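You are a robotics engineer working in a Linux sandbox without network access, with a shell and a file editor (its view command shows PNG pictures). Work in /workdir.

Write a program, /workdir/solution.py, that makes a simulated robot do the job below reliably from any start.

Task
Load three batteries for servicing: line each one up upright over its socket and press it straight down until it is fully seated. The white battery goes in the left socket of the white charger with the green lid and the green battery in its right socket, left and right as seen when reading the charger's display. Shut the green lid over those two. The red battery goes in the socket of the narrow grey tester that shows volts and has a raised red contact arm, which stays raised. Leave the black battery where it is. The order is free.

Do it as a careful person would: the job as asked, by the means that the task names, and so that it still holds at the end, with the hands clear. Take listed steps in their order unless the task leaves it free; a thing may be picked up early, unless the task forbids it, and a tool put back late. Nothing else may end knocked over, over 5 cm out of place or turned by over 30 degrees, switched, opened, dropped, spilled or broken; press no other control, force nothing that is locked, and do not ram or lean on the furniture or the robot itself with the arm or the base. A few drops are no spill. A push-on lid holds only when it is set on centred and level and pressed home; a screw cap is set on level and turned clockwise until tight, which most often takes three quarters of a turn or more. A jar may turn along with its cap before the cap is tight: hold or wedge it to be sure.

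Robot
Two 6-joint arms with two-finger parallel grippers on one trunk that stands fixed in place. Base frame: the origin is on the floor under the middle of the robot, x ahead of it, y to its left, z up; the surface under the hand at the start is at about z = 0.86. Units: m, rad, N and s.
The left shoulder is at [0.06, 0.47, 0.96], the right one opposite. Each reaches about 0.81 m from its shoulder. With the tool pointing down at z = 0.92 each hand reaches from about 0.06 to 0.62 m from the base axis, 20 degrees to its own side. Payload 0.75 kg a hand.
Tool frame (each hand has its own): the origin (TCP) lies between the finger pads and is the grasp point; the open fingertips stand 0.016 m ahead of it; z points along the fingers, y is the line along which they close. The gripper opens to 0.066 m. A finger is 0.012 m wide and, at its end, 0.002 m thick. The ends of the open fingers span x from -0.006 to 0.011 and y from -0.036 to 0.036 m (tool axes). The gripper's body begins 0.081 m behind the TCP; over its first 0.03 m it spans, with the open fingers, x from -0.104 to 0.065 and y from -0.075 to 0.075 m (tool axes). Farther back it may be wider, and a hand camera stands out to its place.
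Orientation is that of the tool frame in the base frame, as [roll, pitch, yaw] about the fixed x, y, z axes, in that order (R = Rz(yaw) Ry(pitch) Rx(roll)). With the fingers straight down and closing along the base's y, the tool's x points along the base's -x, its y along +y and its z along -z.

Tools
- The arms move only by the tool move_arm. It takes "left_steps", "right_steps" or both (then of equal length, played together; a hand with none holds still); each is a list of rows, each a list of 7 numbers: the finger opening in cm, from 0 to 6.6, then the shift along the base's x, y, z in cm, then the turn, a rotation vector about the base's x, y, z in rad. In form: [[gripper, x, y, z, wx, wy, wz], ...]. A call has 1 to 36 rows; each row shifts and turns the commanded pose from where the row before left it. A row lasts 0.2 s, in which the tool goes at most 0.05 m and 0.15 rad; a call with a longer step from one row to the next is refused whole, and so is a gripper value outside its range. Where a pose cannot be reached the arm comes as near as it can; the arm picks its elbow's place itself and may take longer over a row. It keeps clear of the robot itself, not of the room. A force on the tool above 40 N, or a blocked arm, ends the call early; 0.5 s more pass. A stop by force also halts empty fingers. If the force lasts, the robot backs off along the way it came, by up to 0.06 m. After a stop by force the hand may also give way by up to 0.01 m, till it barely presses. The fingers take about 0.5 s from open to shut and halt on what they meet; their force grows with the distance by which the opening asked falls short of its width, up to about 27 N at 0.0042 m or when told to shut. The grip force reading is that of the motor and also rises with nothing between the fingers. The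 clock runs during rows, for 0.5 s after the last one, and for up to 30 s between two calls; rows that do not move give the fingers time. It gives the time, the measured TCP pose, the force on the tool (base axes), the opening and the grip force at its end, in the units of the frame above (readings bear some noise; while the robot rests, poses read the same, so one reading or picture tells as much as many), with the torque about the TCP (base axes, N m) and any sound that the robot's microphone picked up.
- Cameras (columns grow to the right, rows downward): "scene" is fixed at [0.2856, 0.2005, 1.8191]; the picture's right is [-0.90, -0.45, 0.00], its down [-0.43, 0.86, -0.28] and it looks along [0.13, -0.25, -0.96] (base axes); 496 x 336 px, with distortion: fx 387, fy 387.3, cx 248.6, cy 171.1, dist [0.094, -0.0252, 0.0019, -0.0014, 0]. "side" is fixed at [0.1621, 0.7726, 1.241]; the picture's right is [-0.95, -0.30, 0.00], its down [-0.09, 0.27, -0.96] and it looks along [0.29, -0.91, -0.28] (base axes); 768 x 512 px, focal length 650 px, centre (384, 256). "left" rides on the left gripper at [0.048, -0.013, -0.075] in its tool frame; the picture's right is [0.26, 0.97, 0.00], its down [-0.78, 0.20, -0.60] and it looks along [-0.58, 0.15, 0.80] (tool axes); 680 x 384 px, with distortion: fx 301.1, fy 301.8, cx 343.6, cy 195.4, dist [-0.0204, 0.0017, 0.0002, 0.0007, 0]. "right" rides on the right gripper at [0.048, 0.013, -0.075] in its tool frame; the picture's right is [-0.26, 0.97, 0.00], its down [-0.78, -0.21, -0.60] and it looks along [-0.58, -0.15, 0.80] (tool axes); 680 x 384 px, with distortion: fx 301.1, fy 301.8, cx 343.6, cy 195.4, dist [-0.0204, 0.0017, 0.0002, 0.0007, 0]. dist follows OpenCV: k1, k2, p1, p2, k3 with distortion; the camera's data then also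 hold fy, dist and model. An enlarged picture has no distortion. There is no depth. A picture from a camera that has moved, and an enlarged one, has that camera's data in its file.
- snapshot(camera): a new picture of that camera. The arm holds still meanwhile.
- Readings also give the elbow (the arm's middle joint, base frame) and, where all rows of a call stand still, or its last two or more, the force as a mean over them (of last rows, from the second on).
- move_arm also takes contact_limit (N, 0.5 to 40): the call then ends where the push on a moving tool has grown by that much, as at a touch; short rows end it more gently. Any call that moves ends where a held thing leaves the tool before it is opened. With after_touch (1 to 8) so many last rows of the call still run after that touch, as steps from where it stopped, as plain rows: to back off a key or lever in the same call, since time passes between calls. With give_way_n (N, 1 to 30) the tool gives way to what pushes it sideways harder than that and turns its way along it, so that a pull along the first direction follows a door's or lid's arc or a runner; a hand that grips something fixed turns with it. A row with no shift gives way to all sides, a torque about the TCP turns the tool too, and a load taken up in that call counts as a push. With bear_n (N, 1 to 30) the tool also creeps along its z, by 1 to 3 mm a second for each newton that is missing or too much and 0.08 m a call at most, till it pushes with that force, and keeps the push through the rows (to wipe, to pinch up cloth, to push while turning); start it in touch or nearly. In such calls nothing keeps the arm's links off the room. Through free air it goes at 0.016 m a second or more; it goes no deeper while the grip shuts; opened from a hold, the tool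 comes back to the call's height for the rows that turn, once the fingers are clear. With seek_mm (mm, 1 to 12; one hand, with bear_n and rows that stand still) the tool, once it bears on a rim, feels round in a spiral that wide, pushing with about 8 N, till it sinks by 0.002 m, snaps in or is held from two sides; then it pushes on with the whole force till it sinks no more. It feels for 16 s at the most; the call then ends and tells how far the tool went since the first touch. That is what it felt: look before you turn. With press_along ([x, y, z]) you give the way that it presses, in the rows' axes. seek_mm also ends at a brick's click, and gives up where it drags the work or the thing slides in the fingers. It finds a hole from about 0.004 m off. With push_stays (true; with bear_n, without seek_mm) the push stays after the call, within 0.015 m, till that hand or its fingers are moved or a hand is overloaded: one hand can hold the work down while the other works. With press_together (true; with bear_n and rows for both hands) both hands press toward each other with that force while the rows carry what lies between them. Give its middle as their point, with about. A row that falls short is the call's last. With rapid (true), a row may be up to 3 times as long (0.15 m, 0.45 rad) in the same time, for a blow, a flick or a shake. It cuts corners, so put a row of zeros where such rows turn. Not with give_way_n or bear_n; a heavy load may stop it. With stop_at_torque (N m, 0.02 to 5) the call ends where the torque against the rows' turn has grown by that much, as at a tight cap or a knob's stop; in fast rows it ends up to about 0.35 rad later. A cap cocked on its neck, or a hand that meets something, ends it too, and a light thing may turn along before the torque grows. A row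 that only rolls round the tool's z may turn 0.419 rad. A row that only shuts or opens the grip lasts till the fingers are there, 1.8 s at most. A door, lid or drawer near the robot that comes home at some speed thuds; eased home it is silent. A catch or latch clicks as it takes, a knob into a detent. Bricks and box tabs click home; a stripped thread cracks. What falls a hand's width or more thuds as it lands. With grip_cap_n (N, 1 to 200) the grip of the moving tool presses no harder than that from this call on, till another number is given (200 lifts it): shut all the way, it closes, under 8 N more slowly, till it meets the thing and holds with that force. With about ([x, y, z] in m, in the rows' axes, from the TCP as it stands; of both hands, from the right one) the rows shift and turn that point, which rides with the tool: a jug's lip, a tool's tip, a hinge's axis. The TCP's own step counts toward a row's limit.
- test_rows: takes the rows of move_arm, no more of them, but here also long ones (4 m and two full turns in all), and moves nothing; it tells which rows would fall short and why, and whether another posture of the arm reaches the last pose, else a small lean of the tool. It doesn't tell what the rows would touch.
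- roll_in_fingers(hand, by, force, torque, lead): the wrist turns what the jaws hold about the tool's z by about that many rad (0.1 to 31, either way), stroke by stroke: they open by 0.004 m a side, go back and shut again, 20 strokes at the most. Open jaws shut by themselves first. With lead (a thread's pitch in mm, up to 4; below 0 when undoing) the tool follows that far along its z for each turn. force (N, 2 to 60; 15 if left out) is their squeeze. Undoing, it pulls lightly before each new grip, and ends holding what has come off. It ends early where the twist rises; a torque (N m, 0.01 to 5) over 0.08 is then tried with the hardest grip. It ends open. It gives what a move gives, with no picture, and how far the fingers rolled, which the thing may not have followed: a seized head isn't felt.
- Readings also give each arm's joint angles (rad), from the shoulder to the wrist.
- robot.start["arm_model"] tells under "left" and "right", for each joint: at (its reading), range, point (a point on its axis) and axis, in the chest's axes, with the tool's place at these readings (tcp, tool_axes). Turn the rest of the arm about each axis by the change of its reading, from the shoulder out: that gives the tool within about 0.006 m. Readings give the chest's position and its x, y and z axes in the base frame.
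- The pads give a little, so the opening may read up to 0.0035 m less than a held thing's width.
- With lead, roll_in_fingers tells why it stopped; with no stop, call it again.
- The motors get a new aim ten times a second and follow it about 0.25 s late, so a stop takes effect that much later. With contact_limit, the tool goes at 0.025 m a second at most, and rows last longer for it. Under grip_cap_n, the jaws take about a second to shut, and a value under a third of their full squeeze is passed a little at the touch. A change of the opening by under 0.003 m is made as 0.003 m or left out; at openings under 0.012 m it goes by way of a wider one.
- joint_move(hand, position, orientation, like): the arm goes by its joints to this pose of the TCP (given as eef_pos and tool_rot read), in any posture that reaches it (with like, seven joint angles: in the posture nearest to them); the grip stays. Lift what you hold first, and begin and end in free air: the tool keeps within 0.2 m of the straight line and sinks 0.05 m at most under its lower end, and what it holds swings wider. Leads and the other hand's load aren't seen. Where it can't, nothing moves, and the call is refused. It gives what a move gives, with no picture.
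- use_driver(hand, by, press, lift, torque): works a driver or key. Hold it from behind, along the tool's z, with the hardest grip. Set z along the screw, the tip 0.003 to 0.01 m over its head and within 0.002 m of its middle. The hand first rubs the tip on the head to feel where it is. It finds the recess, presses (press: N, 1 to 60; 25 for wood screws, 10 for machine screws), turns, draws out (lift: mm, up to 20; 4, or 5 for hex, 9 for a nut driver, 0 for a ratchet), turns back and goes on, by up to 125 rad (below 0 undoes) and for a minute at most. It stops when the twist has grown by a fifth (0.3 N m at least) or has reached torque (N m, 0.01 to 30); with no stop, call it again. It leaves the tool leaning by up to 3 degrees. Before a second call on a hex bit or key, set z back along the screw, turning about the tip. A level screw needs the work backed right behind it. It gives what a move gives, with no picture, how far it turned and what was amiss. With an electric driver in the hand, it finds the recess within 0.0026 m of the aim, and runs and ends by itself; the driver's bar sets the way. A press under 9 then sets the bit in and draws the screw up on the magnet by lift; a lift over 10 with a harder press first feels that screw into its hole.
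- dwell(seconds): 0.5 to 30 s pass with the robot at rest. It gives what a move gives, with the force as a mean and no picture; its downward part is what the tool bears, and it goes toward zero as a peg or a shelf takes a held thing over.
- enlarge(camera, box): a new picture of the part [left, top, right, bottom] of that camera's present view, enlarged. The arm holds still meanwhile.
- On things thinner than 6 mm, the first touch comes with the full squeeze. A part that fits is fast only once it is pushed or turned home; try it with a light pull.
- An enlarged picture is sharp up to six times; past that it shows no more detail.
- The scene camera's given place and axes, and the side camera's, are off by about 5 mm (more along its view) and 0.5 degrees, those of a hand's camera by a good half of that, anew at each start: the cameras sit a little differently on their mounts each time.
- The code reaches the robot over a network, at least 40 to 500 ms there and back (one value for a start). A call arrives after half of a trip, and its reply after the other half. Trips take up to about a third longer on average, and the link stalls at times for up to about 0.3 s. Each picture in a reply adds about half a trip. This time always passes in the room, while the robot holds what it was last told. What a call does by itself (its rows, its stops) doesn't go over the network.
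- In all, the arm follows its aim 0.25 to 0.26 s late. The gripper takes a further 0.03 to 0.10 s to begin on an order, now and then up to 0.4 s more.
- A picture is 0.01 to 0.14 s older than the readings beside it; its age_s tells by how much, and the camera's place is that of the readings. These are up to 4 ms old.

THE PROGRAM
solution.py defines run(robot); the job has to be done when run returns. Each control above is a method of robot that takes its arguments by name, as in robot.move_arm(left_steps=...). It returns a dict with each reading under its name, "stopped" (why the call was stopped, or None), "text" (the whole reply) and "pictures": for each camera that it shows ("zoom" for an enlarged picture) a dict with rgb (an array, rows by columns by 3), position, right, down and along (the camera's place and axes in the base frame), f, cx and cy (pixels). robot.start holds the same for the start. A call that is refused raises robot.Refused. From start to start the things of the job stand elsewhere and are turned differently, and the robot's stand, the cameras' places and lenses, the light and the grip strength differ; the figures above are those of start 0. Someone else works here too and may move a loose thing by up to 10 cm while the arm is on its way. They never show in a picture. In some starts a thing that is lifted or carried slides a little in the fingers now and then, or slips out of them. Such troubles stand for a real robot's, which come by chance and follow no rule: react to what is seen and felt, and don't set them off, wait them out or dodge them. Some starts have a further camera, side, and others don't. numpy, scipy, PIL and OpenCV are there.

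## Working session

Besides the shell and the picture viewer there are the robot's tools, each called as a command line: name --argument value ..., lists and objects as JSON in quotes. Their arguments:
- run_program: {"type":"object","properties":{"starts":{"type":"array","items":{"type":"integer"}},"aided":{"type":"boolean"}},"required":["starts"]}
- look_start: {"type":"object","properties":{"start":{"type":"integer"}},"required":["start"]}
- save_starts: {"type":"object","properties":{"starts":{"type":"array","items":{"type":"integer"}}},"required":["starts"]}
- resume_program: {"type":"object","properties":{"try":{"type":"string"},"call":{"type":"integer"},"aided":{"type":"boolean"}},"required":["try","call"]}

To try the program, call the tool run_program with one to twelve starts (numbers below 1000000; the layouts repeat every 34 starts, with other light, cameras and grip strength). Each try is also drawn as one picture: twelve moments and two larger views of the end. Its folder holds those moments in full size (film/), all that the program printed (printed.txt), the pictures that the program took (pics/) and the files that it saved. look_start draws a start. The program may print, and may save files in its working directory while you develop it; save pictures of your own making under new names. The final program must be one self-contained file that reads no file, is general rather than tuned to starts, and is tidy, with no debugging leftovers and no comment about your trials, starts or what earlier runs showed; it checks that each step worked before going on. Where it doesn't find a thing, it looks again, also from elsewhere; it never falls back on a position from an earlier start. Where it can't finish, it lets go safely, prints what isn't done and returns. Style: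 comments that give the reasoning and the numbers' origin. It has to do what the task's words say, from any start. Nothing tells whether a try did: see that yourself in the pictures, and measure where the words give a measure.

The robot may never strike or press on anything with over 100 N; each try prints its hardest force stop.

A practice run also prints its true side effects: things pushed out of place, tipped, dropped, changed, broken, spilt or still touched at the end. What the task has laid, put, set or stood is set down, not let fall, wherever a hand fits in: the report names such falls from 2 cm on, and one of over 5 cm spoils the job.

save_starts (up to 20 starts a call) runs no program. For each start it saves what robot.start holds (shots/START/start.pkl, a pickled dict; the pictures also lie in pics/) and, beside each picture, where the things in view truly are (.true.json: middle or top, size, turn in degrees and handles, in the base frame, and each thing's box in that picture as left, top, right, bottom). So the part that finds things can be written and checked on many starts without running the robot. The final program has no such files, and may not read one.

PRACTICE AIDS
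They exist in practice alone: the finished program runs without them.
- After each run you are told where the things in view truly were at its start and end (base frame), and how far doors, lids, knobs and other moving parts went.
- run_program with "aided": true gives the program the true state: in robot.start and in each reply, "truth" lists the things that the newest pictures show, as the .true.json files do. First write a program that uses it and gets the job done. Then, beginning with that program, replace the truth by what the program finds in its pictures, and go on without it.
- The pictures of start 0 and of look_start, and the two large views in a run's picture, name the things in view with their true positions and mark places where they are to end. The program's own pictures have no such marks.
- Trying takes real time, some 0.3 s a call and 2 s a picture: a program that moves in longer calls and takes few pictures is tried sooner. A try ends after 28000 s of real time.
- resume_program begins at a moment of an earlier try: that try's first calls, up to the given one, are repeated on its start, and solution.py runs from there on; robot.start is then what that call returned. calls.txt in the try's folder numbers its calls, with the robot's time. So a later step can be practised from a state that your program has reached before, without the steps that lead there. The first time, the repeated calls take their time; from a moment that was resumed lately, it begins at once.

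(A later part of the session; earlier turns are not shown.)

run_program --starts '[153438,657790,852577,247688,892849,451942,489434,283845,323560,66149,684700,265041]'

```text
start 153438: the program ran to its end; ended at 352 s after 220 calls; force stops 0; side effects: none; picture: runs/039_start153438/film.png
truly, at the start (base frame, m): rechargeable battery middle [0.465, -0.093, 0.885], turned -167.0 degrees; battery charger first well top [0.57, -0.17, 0.882], turned -90.0 degrees; rechargeable battery middle [0.473, -0.31, 0.885], turned 80.0 degrees; battery charger second well top [0.57, -0.23, 0.882], turned -90.0 degrees; battery charger lid middle [0.619, -0.2, 0.97], turned to 100.2 degrees (shut 0.0, open 105.0); alkaline battery middle [0.422, 0.16, 0.885], turned -64.0 degrees; battery tester well top [0.47, -0.03, 0.882], turned -90.0 degrees; alkaline battery middle [0.34, -0.22, 0.885], turned 90.0 degrees; photo slide middle [0.358, 0.5, 0.861], turned -86.0 degrees; photo slide middle [0.358, 0.43, 0.861], turned -90.0 degrees; light bulb middle [0.408, -0.44, 0.917], turned 90.0 degrees; photo slide middle [0.358, 0.57, 0.861], turned -82.0 degrees; slide scanner scan button middle [0.658, 0.5, 1.033], slid to -0.0 (shut 0.0, open 0.003); hard drive middle [0.378, 0.285, 0.873], turned -90.0 degrees; battery tester test button middle [0.432, -0.058, 0.885], slid to -0.0 (shut 0.0, open 0.003); slide scanner middle [0.678, 0.5, 0.945], turned -90.0 degrees
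truly, at the end (base frame, m): rechargeable battery middle [0.568, -0.173, 0.907], turned 107.0 degrees; battery charger first well top [0.57, -0.171, 0.882], turned -91.0 degrees; rechargeable battery middle [0.567, -0.233, 0.907], turned 112.0 degrees; battery charger second well top [0.569, -0.231, 0.882], turned -91.0 degrees; battery charger lid middle [0.577, -0.201, 0.937], turned to 0.4 degrees (shut 0.0, open 105.0); alkaline battery middle [0.467, -0.027, 0.907], turned -62.0 degrees; battery tester well top [0.469, -0.029, 0.882], turned -90.0 degrees; alkaline battery middle [0.34, -0.22, 0.885], turned 90.0 degrees; hard drive middle [0.378, 0.285, 0.873], turned -90.0 degrees; battery tester test button middle [0.431, -0.057, 0.885], slid to -0.0 (shut 0.0, open 0.003); light bulb middle [0.408, -0.44, 0.917], turned 90.0 degrees; photo slide middle [0.358, 0.43, 0.861], turned -90.0 degrees
truly, parts that move: battery charger lid turns from 0 (shut) to 105 (open) degrees: 100.2 at the start, 0.4 to 105 on the way, 0.4 at the end; slide scanner scan button slides from 0 (shut) to 3 (open) mm: -0 at the start, -0 to -0 on the way, -0 at the end; battery tester test button slides from 0 (shut) to 3 (open) mm: -0 at the start, -0 to -0 on the way, -0 at the end; battery tester contact lid turns from 0 (shut) to 105 (open) degrees: 100.1 at the start, 100.1 to 101.5 on the way, 101.5 at the end; drive eraser start button slides from 0 (shut) to 3 (open) mm: -0 at the start, -0 to -0 on the way, -0 at the end; drive eraser drawer slides from 0 (shut) to 170 (open) mm: 0 at the start, 0 to 0 on the way, 0 at the end; bulb tester test button slides from 0 (shut) to 3 (open) mm: -0 at the start, -0 to -0 on the way, -0 at the end

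start 657790: the program ran to its end; ended at 442 s after 251 calls; force stops 0; side effects: none; picture: runs/039_start657790/film.png
truly, at the start (base frame, m): rechargeable battery middle [0.361, -0.11, 0.885], turned -145.0 degrees; battery charger first well top [0.57, -0.12, 0.882], turned -90.0 degrees; rechargeable battery middle [0.366, -0.223, 0.885], turned 27.0 degrees; battery charger second well top [0.57, -0.18, 0.882], turned -90.0 degrees; battery charger lid middle [0.619, -0.15, 0.97], turned to 100.2 degrees (shut 0.0, open 105.0); alkaline battery middle [0.373, 0.201, 0.885], turned -60.0 degrees; battery tester well top [0.47, 0.02, 0.882], turned -90.0 degrees; alkaline battery middle [0.34, -0.17, 0.885], turned 90.0 degrees; battery tester contact lid middle [0.518, 0.02, 0.97], turned to 100.1 degrees (shut 0.0, open 105.0); battery tester test button middle [0.432, -0.008, 0.885], slid to -0.0 (shut 0.0, open 0.003); light bulb middle [0.408, -0.39, 0.917], turned 90.0 degrees; battery tester middle [0.45, 0.02, 0.898], turned -90.0 degrees; battery charger middle [0.55, -0.15, 0.896], turned -90.0 degrees; light bulb middle [0.408, -0.485, 0.917], turned 90.0 degrees; drive eraser start button middle [0.653, 0.08, 1.003], slid to -0.0 (shut 0.0, open 0.003); hard drive middle [0.378, 0.335, 0.873], turned -90.0 degrees
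truly, at the end (base frame, m): rechargeable battery middle [0.571, -0.12, 0.907], turned 170.0 degrees; battery charger first well top [0.57, -0.12, 0.882], turned -90.0 degrees; rechargeable battery middle [0.57, -0.18, 0.907], turned -1.0 degrees; battery charger second well top [0.57, -0.18, 0.882], turned -90.0 degrees; battery charger lid middle [0.578, -0.15, 0.937], turned to 0.4 degrees (shut 0.0, open 105.0); alkaline battery middle [0.472, 0.02, 0.907], turned -50.0 degrees; battery tester well top [0.47, 0.02, 0.882], turned -90.0 degrees; alkaline battery middle [0.34, -0.17, 0.885], turned 90.0 degrees; hard drive middle [0.378, 0.335, 0.873], turned -90.0 degrees; light bulb middle [0.408, -0.39, 0.917], turned 90.0 degrees
truly, parts that move: battery charger lid turns from 0 (shut) to 105 (open) degrees: 100.2 at the start, 0.4 to 100.7 on the way, 0.4 at the end; battery tester contact lid turns from 0 (shut) to 105 (open) degrees: 100.1 at the start, 100.1 to 100.3 on the way, 100.3 at the end; battery tester test button slides from 0 (shut) to 3 (open) mm: -0 at the start, -0 to -0 on the way, -0 at the end; drive eraser start button slides from 0 (shut) to 3 (open) mm: -0 at the start, -0 to -0 on the way, -0 at the end; drive eraser drawer slides from 0 (shut) to 170 (open) mm: 0 at the start, 0 to 0 on the way, 0 at the end; bulb tester test button slides from 0 (shut) to 3 (open) mm: -0 at the start, -0 to -0 on the way, -0 at the end

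start 852577: the program ran to its end; ended at 349 s after 236 calls; force stops 0; side effects: none; picture: runs/039_start852577/film.png
truly, at the start (base frame, m): rechargeable battery middle [0.426, -0.11, 0.885], turned 152.0 degrees; battery charger first well top [0.57, -0.12, 0.882], turned -90.0 degrees; rechargeable battery middle [0.431, -0.289, 0.885], turned -102.0 degrees; battery charger second well top [0.57, -0.18, 0.882], turned -90.0 degrees; battery charger lid middle [0.619, -0.15, 0.97], turned to 100.2 degrees (shut 0.0, open 105.0); alkaline battery middle [0.469, 0.132, 0.885], turned -124.0 degrees; battery tester well top [0.47, 0.02, 0.882], turned -90.0 degrees; alkaline battery middle [0.34, -0.17, 0.885], turned 90.0 degrees; battery tester contact lid middle [0.518, 0.02, 0.97], turned to 100.1 degrees (shut 0.0, open 105.0); light bulb middle [0.408, -0.39, 0.917], turned 90.0 degrees; battery tester test button middle [0.432, -0.008, 0.885], slid to -0.0 (shut 0.0, open 0.003); battery tester middle [0.45, 0.02, 0.898], turned -90.0 degrees; hard drive middle [0.378, 0.335, 0.873], turned -90.0 degrees; battery charger middle [0.55, -0.15, 0.896], turned -90.0 degrees; drive eraser start button middle [0.653, 0.08, 1.003], slid to -0.0 (shut 0.0, open 0.003); bulb stand middle [0.408, -0.485, 0.871], turned -90.0 degrees
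truly, at the end (base frame, m): rechargeable battery middle [0.569, -0.119, 0.907], turned 116.0 degrees; battery charger first well top [0.57, -0.12, 0.882], turned -90.0 degrees; rechargeable battery middle [0.569, -0.18, 0.907], turned -59.0 degrees; battery charger second well top [0.57, -0.18, 0.882], turned -90.0 degrees; battery charger lid middle [0.578, -0.15, 0.937], turned to 0.4 degrees (shut 0.0, open 105.0); alkaline battery middle [0.468, 0.022, 0.907], turned -119.0 degrees; battery tester well top [0.47, 0.02, 0.882], turned -90.0 degrees; alkaline battery middle [0.34, -0.17, 0.885], turned 90.0 degrees; hard drive middle [0.378, 0.335, 0.873], turned -90.0 degrees; light bulb middle [0.408, -0.39, 0.917], turned 90.0 degrees
truly, parts that move: battery charger lid turns from 0 (shut) to 105 (open) degrees: 100.2 at the start, 0.4 to 100.6 on the way, 0.4 at the end; battery tester contact lid turns from 0 (shut) to 105 (open) degrees: 100.1 at the start, 100.1 to 100.4 on the way, 100.4 at the end; battery tester test button slides from 0 (shut) to 3 (open) mm: -0 at the start, -0 to -0 on the way, -0 at the end; drive eraser start button slides from 0 (shut) to 3 (open) mm: -0 at the start, -0 to -0 on the way, -0 at the end; drive eraser drawer slides from 0 (shut) to 170 (open) mm: 0 at the start, 0 to 0 on the way, 0 at the end; bulb tester test button slides from 0 (shut) to 3 (open) mm: -0 at the start, -0 to -0 on the way, -0 at the end

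start 247688: the program ran to its end; ended at 423 s after 272 calls; force stops 0; side effects: none; picture: runs/039_start247688/film.png
truly, at the start (base frame, m): rechargeable battery middle [0.392, -0.065, 0.885], turned 52.0 degrees; battery charger first well top [0.57, -0.07, 0.882], turned -90.0 degrees; rechargeable battery middle [0.479, -0.216, 0.885], turned -8.0 degrees; battery charger second well top [0.57, -0.13, 0.882], turned -90.0 degrees; battery charger lid middle [0.619, -0.1, 0.97], turned to 100.2 degrees (shut 0.0, open 105.0); alkaline battery middle [0.451, 0.197, 0.885], turned 64.0 degrees; battery tester well top [0.47, 0.07, 0.882], turned -90.0 degrees; battery tester test button middle [0.432, 0.042, 0.885], slid to -0.0 (shut 0.0, open 0.003); battery tester contact lid middle [0.518, 0.07, 0.97], turned to 100.1 degrees (shut 0.0, open 105.0); alkaline battery middle [0.34, -0.12, 0.885], turned 90.0 degrees; light bulb middle [0.408, -0.34, 0.917], turned 90.0 degrees; battery tester middle [0.45, 0.07, 0.898], turned -90.0 degrees; light bulb middle [0.408, -0.435, 0.917], turned 90.0 degrees; bulb stand middle [0.408, -0.435, 0.871], turned -90.0 degrees; drive eraser start button middle [0.653, 0.13, 1.003], slid to -0.0 (shut 0.0, open 0.003); battery charger middle [0.55, -0.1, 0.896], turned -90.0 degrees
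truly, at the end (base frame, m): rechargeable battery middle [0.567, -0.073, 0.907], turned 43.0 degrees; battery charger first well top [0.569, -0.07, 0.882], turned -90.0 degrees; rechargeable battery middle [0.568, -0.131, 0.907], turned 8.0 degrees; battery charger second well top [0.57, -0.13, 0.882], turned -90.0 degrees; battery charger lid middle [0.577, -0.1, 0.937], turned to 0.4 degrees (shut 0.0, open 105.0); alkaline battery middle [0.472, 0.069, 0.907], turned 73.0 degrees; battery tester well top [0.47, 0.07, 0.882], turned -90.0 degrees; alkaline battery middle [0.34, -0.12, 0.885], turned 90.0 degrees; light bulb middle [0.408, -0.34, 0.917], turned 90.0 degrees; light bulb middle [0.408, -0.435, 0.917], turned 90.0 degrees; hard drive middle [0.378, 0.385, 0.873], turned -90.0 degrees; battery tester test button middle [0.432, 0.042, 0.885], slid to -0.0 (shut 0.0, open 0.003); battery tester middle [0.45, 0.07, 0.898], turned -90.0 degrees
truly, parts that move: battery charger lid turns from 0 (shut) to 105 (open) degrees: 100.2 at the start, 0.4 to 103 on the way, 0.4 at the end; battery tester test button slides from 0 (shut) to 3 (open) mm: -0 at the start, -0 to -0 on the way, -0 at the end; battery tester contact lid turns from 0 (shut) to 105 (open) degrees: 100.1 at the start, 100.1 to 100.3 on the way, 100.3 at the end; drive eraser start button slides from 0 (shut) to 3 (open) mm: -0 at the start, -0 to -0 on the way, -0 at the end; bulb tester test button slides from 0 (shut) to 3 (open) mm: -0 at the start, -0 to -0 on the way, -0 at the end; drive eraser drawer slides from 0 (shut) to 170 (open) mm: 0 at the start, 0 to 0 on the way, 0 at the end
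Setback: what was taken for the white battery is of another colour.

start 892849: the program ran to its end; ended at 372 s after 253 calls; force stops 0; side effects: none; picture: runs/039_start892849/film.png
truly, at the start (base frame, m): rechargeable battery middle [0.365, 0.02, 0.885], turned 99.0 degrees; battery charger first well top [0.57, -0.02, 0.882], turned -90.0 degrees; rechargeable battery middle [0.454, -0.111, 0.885], turned -179.0 degrees; battery charger second well top [0.57, -0.08, 0.882], turned -90.0 degrees; battery charger lid middle [0.619, -0.05, 0.97], turned to 100.2 degrees (shut 0.0, open 105.0); alkaline battery middle [0.375, 0.332, 0.885], turned 77.0 degrees; battery tester well top [0.47, 0.12, 0.882], turned -90.0 degrees; battery tester contact lid middle [0.518, 0.12, 0.97], turned to 100.1 degrees (shut 0.0, open 105.0); alkaline battery middle [0.34, -0.07, 0.885], turned 90.0 degrees; battery tester test button middle [0.432, 0.092, 0.885], slid to -0.0 (shut 0.0, open 0.003); battery tester middle [0.45, 0.12, 0.898], turned -90.0 degrees; light bulb middle [0.408, -0.29, 0.917], turned 90.0 degrees; hard drive middle [0.378, 0.435, 0.873], turned -90.0 degrees; drive eraser start button middle [0.653, 0.18, 1.003], slid to -0.0 (shut 0.0, open 0.003); light bulb middle [0.408, -0.385, 0.917], turned 90.0 degrees; battery charger middle [0.55, -0.05, 0.896], turned -90.0 degrees
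truly, at the end (base frame, m): rechargeable battery middle [0.568, -0.022, 0.907], turned 92.0 degrees; battery charger first well top [0.57, -0.02, 0.882], turned -90.0 degrees; rechargeable battery middle [0.568, -0.081, 0.907], turned 167.0 degrees; battery charger second well top [0.57, -0.08, 0.882], turned -90.0 degrees; battery charger lid middle [0.578, -0.05, 0.937], turned to 0.4 degrees (shut 0.0, open 105.0); alkaline battery middle [0.467, 0.123, 0.907], turned -16.0 degrees; battery tester well top [0.469, 0.121, 0.882], turned -90.0 degrees; alkaline battery middle [0.34, -0.07, 0.885], turned 90.0 degrees; light bulb middle [0.408, -0.29, 0.917], turned 90.0 degrees; light bulb middle [0.408, -0.385, 0.917], turned 90.0 degrees; battery tester test button middle [0.431, 0.093, 0.885], slid to -0.0 (shut 0.0, open 0.003); battery tester middle [0.449, 0.121, 0.898], turned -90.0 degrees
truly, parts that move: battery charger lid turns from 0 (shut) to 105 (open) degrees: 100.2 at the start, 0.4 to 100.9 on the way, 0.4 at the end; battery tester contact lid turns from 0 (shut) to 105 (open) degrees: 100.1 at the start, 100.1 to 105 on the way, 105 at the end; battery tester test button slides from 0 (shut) to 3 (open) mm: -0 at the start, -0 to -0 on the way, -0 at the end; drive eraser start button slides from 0 (shut) to 3 (open) mm: -0 at the start, -0 to -0 on the way, -0 at the end; drive eraser drawer slides from 0 (shut) to 170 (open) mm: 0 at the start, 0 to 0 on the way, 0 at the end; bulb tester test button slides from 0 (shut) to 3 (open) mm: -0 at the start, -0 to -0 on the way, -0 at the end

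start 451942: the program ran to its end; ended at 386 s after 232 calls; force stops 0; side effects: none; picture: runs/039_start451942/film.png
truly, at the start (base frame, m): rechargeable battery middle [0.465, -0.004, 0.885], turned -108.0 degrees; battery charger first well top [0.57, -0.07, 0.882], turned -90.0 degrees; rechargeable battery middle [0.364, -0.15, 0.885], turned -170.0 degrees; battery charger second well top [0.57, -0.13, 0.882], turned -90.0 degrees; battery charger lid middle [0.619, -0.1, 0.97], turned to 100.2 degrees (shut 0.0, open 105.0); alkaline battery middle [0.471, 0.184, 0.885], turned -53.0 degrees; battery tester well top [0.47, 0.07, 0.882], turned -90.0 degrees; alkaline battery middle [0.34, -0.12, 0.885], turned 90.0 degrees; battery tester test button middle [0.432, 0.042, 0.885], slid to -0.0 (shut 0.0, open 0.003); battery tester contact lid middle [0.518, 0.07, 0.97], turned to 100.1 degrees (shut 0.0, open 105.0); battery tester middle [0.45, 0.07, 0.898], turned -90.0 degrees; light bulb middle [0.408, -0.34, 0.917], turned 90.0 degrees; battery charger middle [0.55, -0.1, 0.896], turned -90.0 degrees; drive eraser start button middle [0.653, 0.13, 1.003], slid to -0.0 (shut 0.0, open 0.003); light bulb middle [0.408, -0.435, 0.917], turned 90.0 degrees; hard drive middle [0.378, 0.385, 0.873], turned -90.0 degrees
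truly, at the end (base frame, m): rechargeable battery middle [0.568, -0.072, 0.907], turned -170.0 degrees; battery charger first well top [0.57, -0.07, 0.882], turned -90.0 degrees; rechargeable battery middle [0.571, -0.13, 0.907], turned 55.0 degrees; battery charger second well top [0.57, -0.13, 0.882], turned -90.0 degrees; battery charger lid middle [0.577, -0.1, 0.937], turned to 0.4 degrees (shut 0.0, open 105.0); alkaline battery middle [0.471, 0.069, 0.907], turned -47.0 degrees; battery tester well top [0.47, 0.07, 0.882], turned -90.0 degrees; alkaline battery middle [0.34, -0.12, 0.885], turned 90.0 degrees; light bulb middle [0.408, -0.34, 0.917], turned 90.0 degrees; hard drive middle [0.378, 0.385, 0.873], turned -90.0 degrees; light bulb middle [0.408, -0.435, 0.917], turned 90.0 degrees; battery tester test button middle [0.432, 0.042, 0.885], slid to -0.0 (shut 0.0, open 0.003)
truly, parts that move: battery charger lid turns from 0 (shut) to 105 (open) degrees: 100.2 at the start, 0.4 to 101.3 on the way, 0.4 at the end; battery tester test button slides from 0 (shut) to 3 (open) mm: -0 at the start, -0 to -0 on the way, -0 at the end; battery tester contact lid turns from 0 (shut) to 105 (open) degrees: 100.1 at the start, 100.1 to 100.3 on the way, 100.3 at the end; drive eraser start button slides from 0 (shut) to 3 (open) mm: -0 at the start, -0 to -0 on the way, -0 at the end; bulb tester test button slides from 0 (shut) to 3 (open) mm: -0 at the start, -0 to -0 on the way, -0 at the end; drive eraser drawer slides from 0 (shut) to 170 (open) mm: 0 at the start, 0 to 0 on the way, 0 at the end

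start 489434: the program ran to its end; ended at 396 s after 237 calls; force stops 0; side effects: none; picture: runs/039_start489434/film.png
truly, at the start (base frame, m): rechargeable battery middle [0.39, -0.131, 0.885], turned -97.0 degrees; battery charger first well top [0.57, -0.12, 0.882], turned -90.0 degrees; rechargeable battery middle [0.373, -0.258, 0.885], turned -144.0 degrees; battery charger second well top [0.57, -0.18, 0.882], turned -90.0 degrees; battery charger lid middle [0.619, -0.15, 0.97], turned to 100.2 degrees (shut 0.0, open 105.0); alkaline battery middle [0.359, 0.09, 0.885], turned -163.0 degrees; battery tester well top [0.47, 0.02, 0.882], turned -90.0 degrees; light bulb middle [0.408, -0.39, 0.917], turned 90.0 degrees; alkaline battery middle [0.34, -0.17, 0.885], turned 90.0 degrees; photo slide middle [0.358, 0.48, 0.861], turned -90.0 degrees; photo slide middle [0.358, 0.55, 0.861], turned -86.0 degrees; light bulb middle [0.408, -0.485, 0.917], turned 90.0 degrees; hard drive middle [0.378, 0.335, 0.873], turned -90.0 degrees; photo slide middle [0.358, 0.62, 0.861], turned -82.0 degrees; bulb stand middle [0.408, -0.485, 0.871], turned -90.0 degrees; battery charger middle [0.55, -0.15, 0.896], turned -90.0 degrees
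truly, at the end (base frame, m): rechargeable battery middle [0.568, -0.119, 0.907], turned -114.0 degrees; battery charger first well top [0.57, -0.12, 0.882], turned -90.0 degrees; rechargeable battery middle [0.568, -0.18, 0.907], turned -172.0 degrees; battery charger second well top [0.57, -0.18, 0.882], turned -90.0 degrees; battery charger lid middle [0.578, -0.15, 0.937], turned to 0.4 degrees (shut 0.0, open 105.0); alkaline battery middle [0.467, 0.023, 0.907], turned -136.0 degrees; battery tester well top [0.469, 0.021, 0.882], turned -90.0 degrees; alkaline battery middle [0.34, -0.17, 0.885], turned 90.0 degrees; hard drive middle [0.378, 0.335, 0.873], turned -90.0 degrees; light bulb middle [0.408, -0.39, 0.917], turned 90.0 degrees
truly, parts that move: battery charger lid turns from 0 (shut) to 105 (open) degrees: 100.2 at the start, 0.4 to 101.4 on the way, 0.4 at the end; battery tester test button slides from 0 (shut) to 3 (open) mm: -0 at the start, -0 to -0 on the way, -0 at the end; battery tester contact lid turns from 0 (shut) to 105 (open) degrees: 100.1 at the start, 100.1 to 105 on the way, 105 at the end; drive eraser start button slides from 0 (shut) to 3 (open) mm: -0 at the start, -0 to -0 on the way, -0 at the end; drive eraser drawer slides from 0 (shut) to 170 (open) mm: 0 at the start, 0 to 0 on the way, 0 at the end; bulb tester test button slides from 0 (shut) to 3 (open) mm: -0 at the start, -0 to -0 on the way, -0 at the end

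start 283845: the program ran to its end; ended at 341 s after 231 calls; force stops 0; side effects: none; picture: runs/039_start283845/film.png
truly, at the start (base frame, m): rechargeable battery middle [0.508, -0.131, 0.885], turned 180.0 degrees; battery charger first well top [0.62, -0.12, 0.882], turned -90.0 degrees; rechargeable battery middle [0.462, -0.296, 0.885], turned 89.0 degrees; battery charger second well top [0.62, -0.18, 0.882], turned -90.0 degrees; battery charger lid middle [0.669, -0.15, 0.97], turned to 100.2 degrees (shut 0.0, open 105.0); alkaline battery middle [0.495, 0.176, 0.885], turned 14.0 degrees; battery tester well top [0.52, 0.02, 0.882], turned -90.0 degrees; alkaline battery middle [0.39, -0.17, 0.885], turned 90.0 degrees; battery tester test button middle [0.482, -0.008, 0.885], slid to -0.0 (shut 0.0, open 0.003); light bulb middle [0.458, -0.39, 0.917], turned 90.0 degrees; battery tester contact lid middle [0.568, 0.02, 0.97], turned to 100.1 degrees (shut 0.0, open 105.0); battery tester middle [0.5, 0.02, 0.898], turned -90.0 degrees; battery charger middle [0.6, -0.15, 0.896], turned -90.0 degrees; hard drive middle [0.428, 0.335, 0.873], turned -90.0 degrees; light bulb middle [0.458, -0.485, 0.917], turned 90.0 degrees; bulb stand middle [0.458, -0.485, 0.871], turned -90.0 degrees
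truly, at the end (base frame, m): rechargeable battery middle [0.619, -0.12, 0.907], turned -166.0 degrees; battery charger first well top [0.62, -0.12, 0.882], turned -90.0 degrees; rechargeable battery middle [0.62, -0.181, 0.907], turned 133.0 degrees; battery charger second well top [0.62, -0.18, 0.882], turned -90.0 degrees; battery charger lid middle [0.628, -0.15, 0.937], turned to 0.4 degrees (shut 0.0, open 105.0); alkaline battery middle [0.518, 0.021, 0.907], turned 4.0 degrees; battery tester well top [0.52, 0.02, 0.882], turned -90.0 degrees; alkaline battery middle [0.39, -0.17, 0.885], turned 90.0 degrees; hard drive middle [0.428, 0.335, 0.873], turned -90.0 degrees; light bulb middle [0.458, -0.39, 0.917], turned 90.0 degrees
truly, parts that move: battery charger lid turns from 0 (shut) to 105 (open) degrees: 100.2 at the start, 0.4 to 100.8 on the way, 0.4 at the end; battery tester test button slides from 0 (shut) to 3 (open) mm: -0 at the start, -0 to -0 on the way, -0 at the end; battery tester contact lid turns from 0 (shut) to 105 (open) degrees: 100.1 at the start, 100.1 to 100.4 on the way, 100.4 at the end; drive eraser start button slides from 0 (shut) to 3 (open) mm: -0 at the start, -0 to -0 on the way, -0 at the end; drive eraser drawer slides from 0 (shut) to 170 (open) mm: 0 at the start, 0 to 0 on the way, 0 at the end; bulb tester test button slides from 0 (shut) to 3 (open) mm: -0 at the start, -0 to -0 on the way, -0 at the end

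start 323560: the program ran to its end; ended at 334 s after 252 calls; force stops 0; side effects: none; picture: runs/039_start323560/film.png
truly, at the start (base frame, m): rechargeable battery middle [0.407, 0.019, 0.885], turned -35.0 degrees; battery charger first well top [0.57, 0.03, 0.882], turned -90.0 degrees; rechargeable battery middle [0.377, -0.053, 0.885], turned 81.0 degrees; battery charger second well top [0.57, -0.03, 0.882], turned -90.0 degrees; battery charger lid middle [0.619, 0.0, 0.97], turned to 100.2 degrees (shut 0.0, open 105.0); alkaline battery middle [0.378, 0.247, 0.885], turned -85.0 degrees; battery tester well top [0.47, 0.17, 0.882], turned -90.0 degrees; alkaline battery middle [0.34, -0.02, 0.885], turned 90.0 degrees; battery tester contact lid middle [0.518, 0.17, 0.97], turned to 100.1 degrees (shut 0.0, open 105.0); light bulb middle [0.408, -0.24, 0.917], turned 90.0 degrees; battery tester test button middle [0.432, 0.142, 0.885], slid to -0.0 (shut 0.0, open 0.003); battery tester middle [0.45, 0.17, 0.898], turned -90.0 degrees; light bulb middle [0.408, -0.335, 0.917], turned 90.0 degrees; battery charger middle [0.55, 0.0, 0.896], turned -90.0 degrees; drive eraser start button middle [0.653, 0.23, 1.003], slid to -0.0 (shut 0.0, open 0.003); bulb stand middle [0.408, -0.335, 0.871], turned -90.0 degrees
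truly, at the end (base frame, m): rechargeable battery middle [0.568, 0.031, 0.907], turned 25.0 degrees; battery charger first well top [0.57, 0.03, 0.882], turned -90.0 degrees; rechargeable battery middle [0.569, -0.032, 0.907], turned 27.0 degrees; battery charger second well top [0.57, -0.03, 0.882], turned -90.0 degrees; battery charger lid middle [0.578, 0.0, 0.937], turned to 0.4 degrees (shut 0.0, open 105.0); alkaline battery middle [0.471, 0.169, 0.907], turned -45.0 degrees; battery tester well top [0.47, 0.17, 0.882], turned -90.0 degrees; light bulb middle [0.408, -0.24, 0.917], turned 90.0 degrees; alkaline battery middle [0.34, -0.02, 0.885], turned 90.0 degrees; light bulb middle [0.408, -0.335, 0.917], turned 90.0 degrees; battery tester test button middle [0.432, 0.142, 0.885], slid to -0.0 (shut 0.0, open 0.003); battery tester middle [0.45, 0.17, 0.898], turned -90.0 degrees; battery tester contact lid middle [0.518, 0.17, 0.97], turned to 100.3 degrees (shut 0.0, open 105.0); bulb stand middle [0.408, -0.335, 0.871], turned -90.0 degrees; light bulb middle [0.408, -0.43, 0.917], turned 90.0 degrees
truly, parts that move: battery charger lid turns from 0 (shut) to 105 (open) degrees: 100.2 at the start, 0.4 to 101.7 on the way, 0.4 at the end; battery tester contact lid turns from 0 (shut) to 105 (open) degrees: 100.1 at the start, 100.1 to 100.3 on the way, 100.3 at the end; battery tester test button slides from 0 (shut) to 3 (open) mm: -0 at the start, -0 to -0 on the way, -0 at the end; drive eraser start button slides from 0 (shut) to 3 (open) mm: -0 at the start, -0 to -0 on the way, -0 at the end; drive eraser drawer slides from 0 (shut) to 170 (open) mm: 0 at the start, 0 to 0 on the way, 0 at the end; bulb tester test button slides from 0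 (shut) to 3 (open) mm: -0 at the start, -0 to -0 on the way, -0 at the end

start 66149: the program ran to its end; ended at 421 s after 239 calls; force stops 0; side effects: none; picture: runs/039_start66149/film.png
truly, at the start (base frame, m): rechargeable battery middle [0.364, -0.008, 0.885], turned 137.0 degrees; battery charger first well top [0.57, -0.02, 0.882], turned -90.0 degrees; rechargeable battery middle [0.381, -0.127, 0.885], turned -130.0 degrees; battery charger second well top [0.57, -0.08, 0.882], turned -90.0 degrees; battery charger lid middle [0.619, -0.05, 0.97], turned to 100.2 degrees (shut 0.0, open 105.0); alkaline battery middle [0.374, 0.312, 0.885], turned -60.0 degrees; battery tester well top [0.47, 0.12, 0.882], turned -90.0 degrees; alkaline battery middle [0.34, -0.07, 0.885], turned 90.0 degrees; battery tester test button middle [0.432, 0.092, 0.885], slid to -0.0 (shut 0.0, open 0.003); battery tester contact lid middle [0.518, 0.12, 0.97], turned to 100.1 degrees (shut 0.0, open 105.0); light bulb middle [0.408, -0.29, 0.917], turned 90.0 degrees; battery tester middle [0.45, 0.12, 0.898], turned -90.0 degrees; light bulb middle [0.408, -0.385, 0.917], turned 90.0 degrees; battery charger middle [0.55, -0.05, 0.896], turned -90.0 degrees; bulb stand middle [0.408, -0.385, 0.871], turned -90.0 degrees; hard drive middle [0.378, 0.435, 0.873], turned -90.0 degrees
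truly, at the end (base frame, m): rechargeable battery middle [0.568, -0.022, 0.907], turned 166.0 degrees; battery charger first well top [0.57, -0.02, 0.882], turned -90.0 degrees; rechargeable battery middle [0.568, -0.08, 0.907], turned -146.0 degrees; battery charger second well top [0.57, -0.08, 0.882], turned -90.0 degrees; battery charger lid middle [0.578, -0.05, 0.937], turned to 0.4 degrees (shut 0.0, open 105.0); alkaline battery middle [0.467, 0.123, 0.907], turned -48.0 degrees; battery tester well top [0.469, 0.121, 0.882], turned -90.0 degrees; alkaline battery middle [0.34, -0.07, 0.885], turned 90.0 degrees; light bulb middle [0.408, -0.29, 0.917], turned 90.0 degrees; light bulb middle [0.408, -0.385, 0.917], turned 90.0 degrees; battery tester test button middle [0.431, 0.093, 0.885], slid to -0.0 (shut 0.0, open 0.003); battery tester middle [0.449, 0.121, 0.898], turned -90.0 degrees; battery tester contact lid middle [0.519, 0.121, 0.97], turned to 105.0 degrees (shut 0.0, open 105.0); hard drive middle [0.378, 0.435, 0.873], turned -90.0 degrees; bulb stand middle [0.408, -0.385, 0.871], turned -90.0 degrees
truly, parts that move: battery charger lid turns from 0 (shut) to 105 (open) degrees: 100.2 at the start, 0.4 to 101.2 on the way, 0.4 at the end; battery tester test button slides from 0 (shut) to 3 (open) mm: -0 at the start, -0 to -0 on the way, -0 at the end; battery tester contact lid turns from 0 (shut) to 105 (open) degrees: 100.1 at the start, 100.1 to 105 on the way, 105 at the end; drive eraser start button slides from 0 (shut) to 3 (open) mm: -0 at the start, -0 to -0 on the way, -0 at the end; drive eraser drawer slides from 0 (shut) to 170 (open) mm: 0 at the start, 0 to 0 on the way, 0 at the end; bulb tester test button slides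 from 0 (shut) to 3 (open) mm: -0 at the start, -0 to -0 on the way, -0 at the end

start 684700: the program ran to its end; ended at 373 s after 238 calls; force stops 0; side effects: none; picture: runs/039_start684700/film.png
truly, at the start (base frame, m): rechargeable battery middle [0.452, -0.053, 0.885], turned -154.0 degrees; battery charger first well top [0.57, -0.07, 0.882], turned -90.0 degrees; rechargeable battery middle [0.406, -0.25, 0.885], turned 178.0 degrees; battery charger second well top [0.57, -0.13, 0.882], turned -90.0 degrees; battery charger lid middle [0.619, -0.1, 0.97], turned to 100.2 degrees (shut 0.0, open 105.0); alkaline battery middle [0.379, 0.141, 0.885], turned 17.0 degrees; battery tester well top [0.47, 0.07, 0.882], turned -90.0 degrees; alkaline battery middle [0.34, -0.12, 0.885], turned 90.0 degrees; light bulb middle [0.408, -0.34, 0.917], turned 90.0 degrees; battery tester test button middle [0.432, 0.042, 0.885], slid to -0.0 (shut 0.0, open 0.003); battery tester contact lid middle [0.518, 0.07, 0.97], turned to 100.1 degrees (shut 0.0, open 105.0); battery tester middle [0.45, 0.07, 0.898], turned -90.0 degrees; light bulb middle [0.408, -0.435, 0.917], turned 90.0 degrees; battery charger middle [0.55, -0.1, 0.896], turned -90.0 degrees; bulb stand middle [0.408, -0.435, 0.871], turned -90.0 degrees; drive eraser start button middle [0.653, 0.13, 1.003], slid to -0.0 (shut 0.0, open 0.003)
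truly, at the end (base frame, m): rechargeable battery middle [0.568, -0.071, 0.907], turned -173.0 degrees; battery charger first well top [0.57, -0.07, 0.882], turned -90.0 degrees; rechargeable battery middle [0.568, -0.132, 0.907], turned -135.0 degrees; battery charger second well top [0.57, -0.13, 0.882], turned -90.0 degrees; battery charger lid middle [0.578, -0.1, 0.937], turned to 0.4 degrees (shut 0.0, open 105.0); alkaline battery middle [0.47, 0.07, 0.907], turned 67.0 degrees; battery tester well top [0.47, 0.07, 0.882], turned -90.0 degrees; alkaline battery middle [0.34, -0.12, 0.885], turned 90.0 degrees; light bulb middle [0.408, -0.34, 0.917], turned 90.0 degrees; hard drive middle [0.378, 0.385, 0.873], turned -90.0 degrees; light bulb middle [0.408, -0.435, 0.917], turned 90.0 degrees; battery tester test button middle [0.432, 0.042, 0.885], slid to -0.0 (shut 0.0, open 0.003)
truly, parts that move: battery charger lid turns from 0 (shut) to 105 (open) degrees: 100.2 at the start, 0.4 to 101 on the way, 0.4 at the end; battery tester test button slides from 0 (shut) to 3 (open) mm: -0 at the start, -0 to -0 on the way, -0 at the end; battery tester contact lid turns from 0 (shut) to 105 (open) degrees: 100.1 at the start, 100.1 to 100.3 on the way, 100.3 at the end; drive eraser start button slides from 0 (shut) to 3 (open) mm: -0 at the start, -0 to -0 on the way, -0 at the end; drive eraser drawer slides from 0 (shut) to 170 (open) mm: 0 at the start, 0 to 0 on the way, 0 at the end; bulb tester test button slides from 0 (shut) to 3 (open) mm: -0 at the start, -0 to -0 on the way, -0 at the end

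start 265041: the program ran to its end; ended at 344 s after 245 calls; force stops 0; side effects: none; picture: runs/039_start265041/film.png
truly, at the start (base frame, m): rechargeable battery middle [0.495, -0.096, 0.885], turned -3.0 degrees; battery charger first well top [0.62, -0.12, 0.882], turned -90.0 degrees; rechargeable battery middle [0.501, -0.314, 0.885], turned 24.0 degrees; battery charger second well top [0.62, -0.18, 0.882], turned -90.0 degrees; battery charger lid middle [0.669, -0.15, 0.97], turned to 100.2 degrees (shut 0.0, open 105.0); alkaline battery middle [0.515, 0.092, 0.885], turned 108.0 degrees; battery tester well top [0.52, 0.02, 0.882], turned -90.0 degrees; alkaline battery middle [0.39, -0.17, 0.885], turned 90.0 degrees; battery tester test button middle [0.482, -0.008, 0.885], slid to -0.0 (shut 0.0, open 0.003); battery tester contact lid middle [0.568, 0.02, 0.97], turned to 100.1 degrees (shut 0.0, open 105.0); light bulb middle [0.458, -0.39, 0.917], turned 90.0 degrees; battery tester middle [0.5, 0.02, 0.898], turned -90.0 degrees; battery charger middle [0.6, -0.15, 0.896], turned -90.0 degrees; light bulb middle [0.458, -0.485, 0.917], turned 90.0 degrees; hard drive middle [0.428, 0.335, 0.873], turned -90.0 degrees; bulb stand middle [0.458, -0.485, 0.871], turned -90.0 degrees
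truly, at the end (base frame, m): rechargeable battery middle [0.619, -0.122, 0.907], turned -10.0 degrees; battery charger first well top [0.62, -0.12, 0.882], turned -90.0 degrees; rechargeable battery middle [0.621, -0.18, 0.907], turned 105.0 degrees; battery charger second well top [0.62, -0.18, 0.882], turned -90.0 degrees; battery charger lid middle [0.628, -0.15, 0.937], turned to 0.4 degrees (shut 0.0, open 105.0); alkaline battery middle [0.522, 0.018, 0.907], turned 163.0 degrees; battery tester well top [0.52, 0.02, 0.882], turned -90.0 degrees; alkaline battery middle [0.39, -0.17, 0.885], turned 90.0 degrees; hard drive middle [0.428, 0.335, 0.873], turned -90.0 degrees
truly, parts that move: battery charger lid turns from 0 (shut) to 105 (open) degrees: 100.2 at the start, 0.4 to 100.8 on the way, 0.4 at the end; battery tester test button slides from 0 (shut) to 3 (open) mm: -0 at the start, -0 to -0 on the way, -0 at the end; battery tester contact lid turns from 0 (shut) to 105 (open) degrees: 100.1 at the start, 100.1 to 100.2 on the way, 100.2 at the end; drive eraser start button slides from 0 (shut) to 3 (open) mm: -0 at the start, -0 to -0 on the way, -0 at the end; drive eraser drawer slides from 0 (shut) to 170 (open) mm: 0 at the start, 0 to 0 on the way, 0 at the end; bulb tester test button slides from 0 (shut) to 3 (open) mm: -0 at the start, -0 to -0 on the way, -0 at the end
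```

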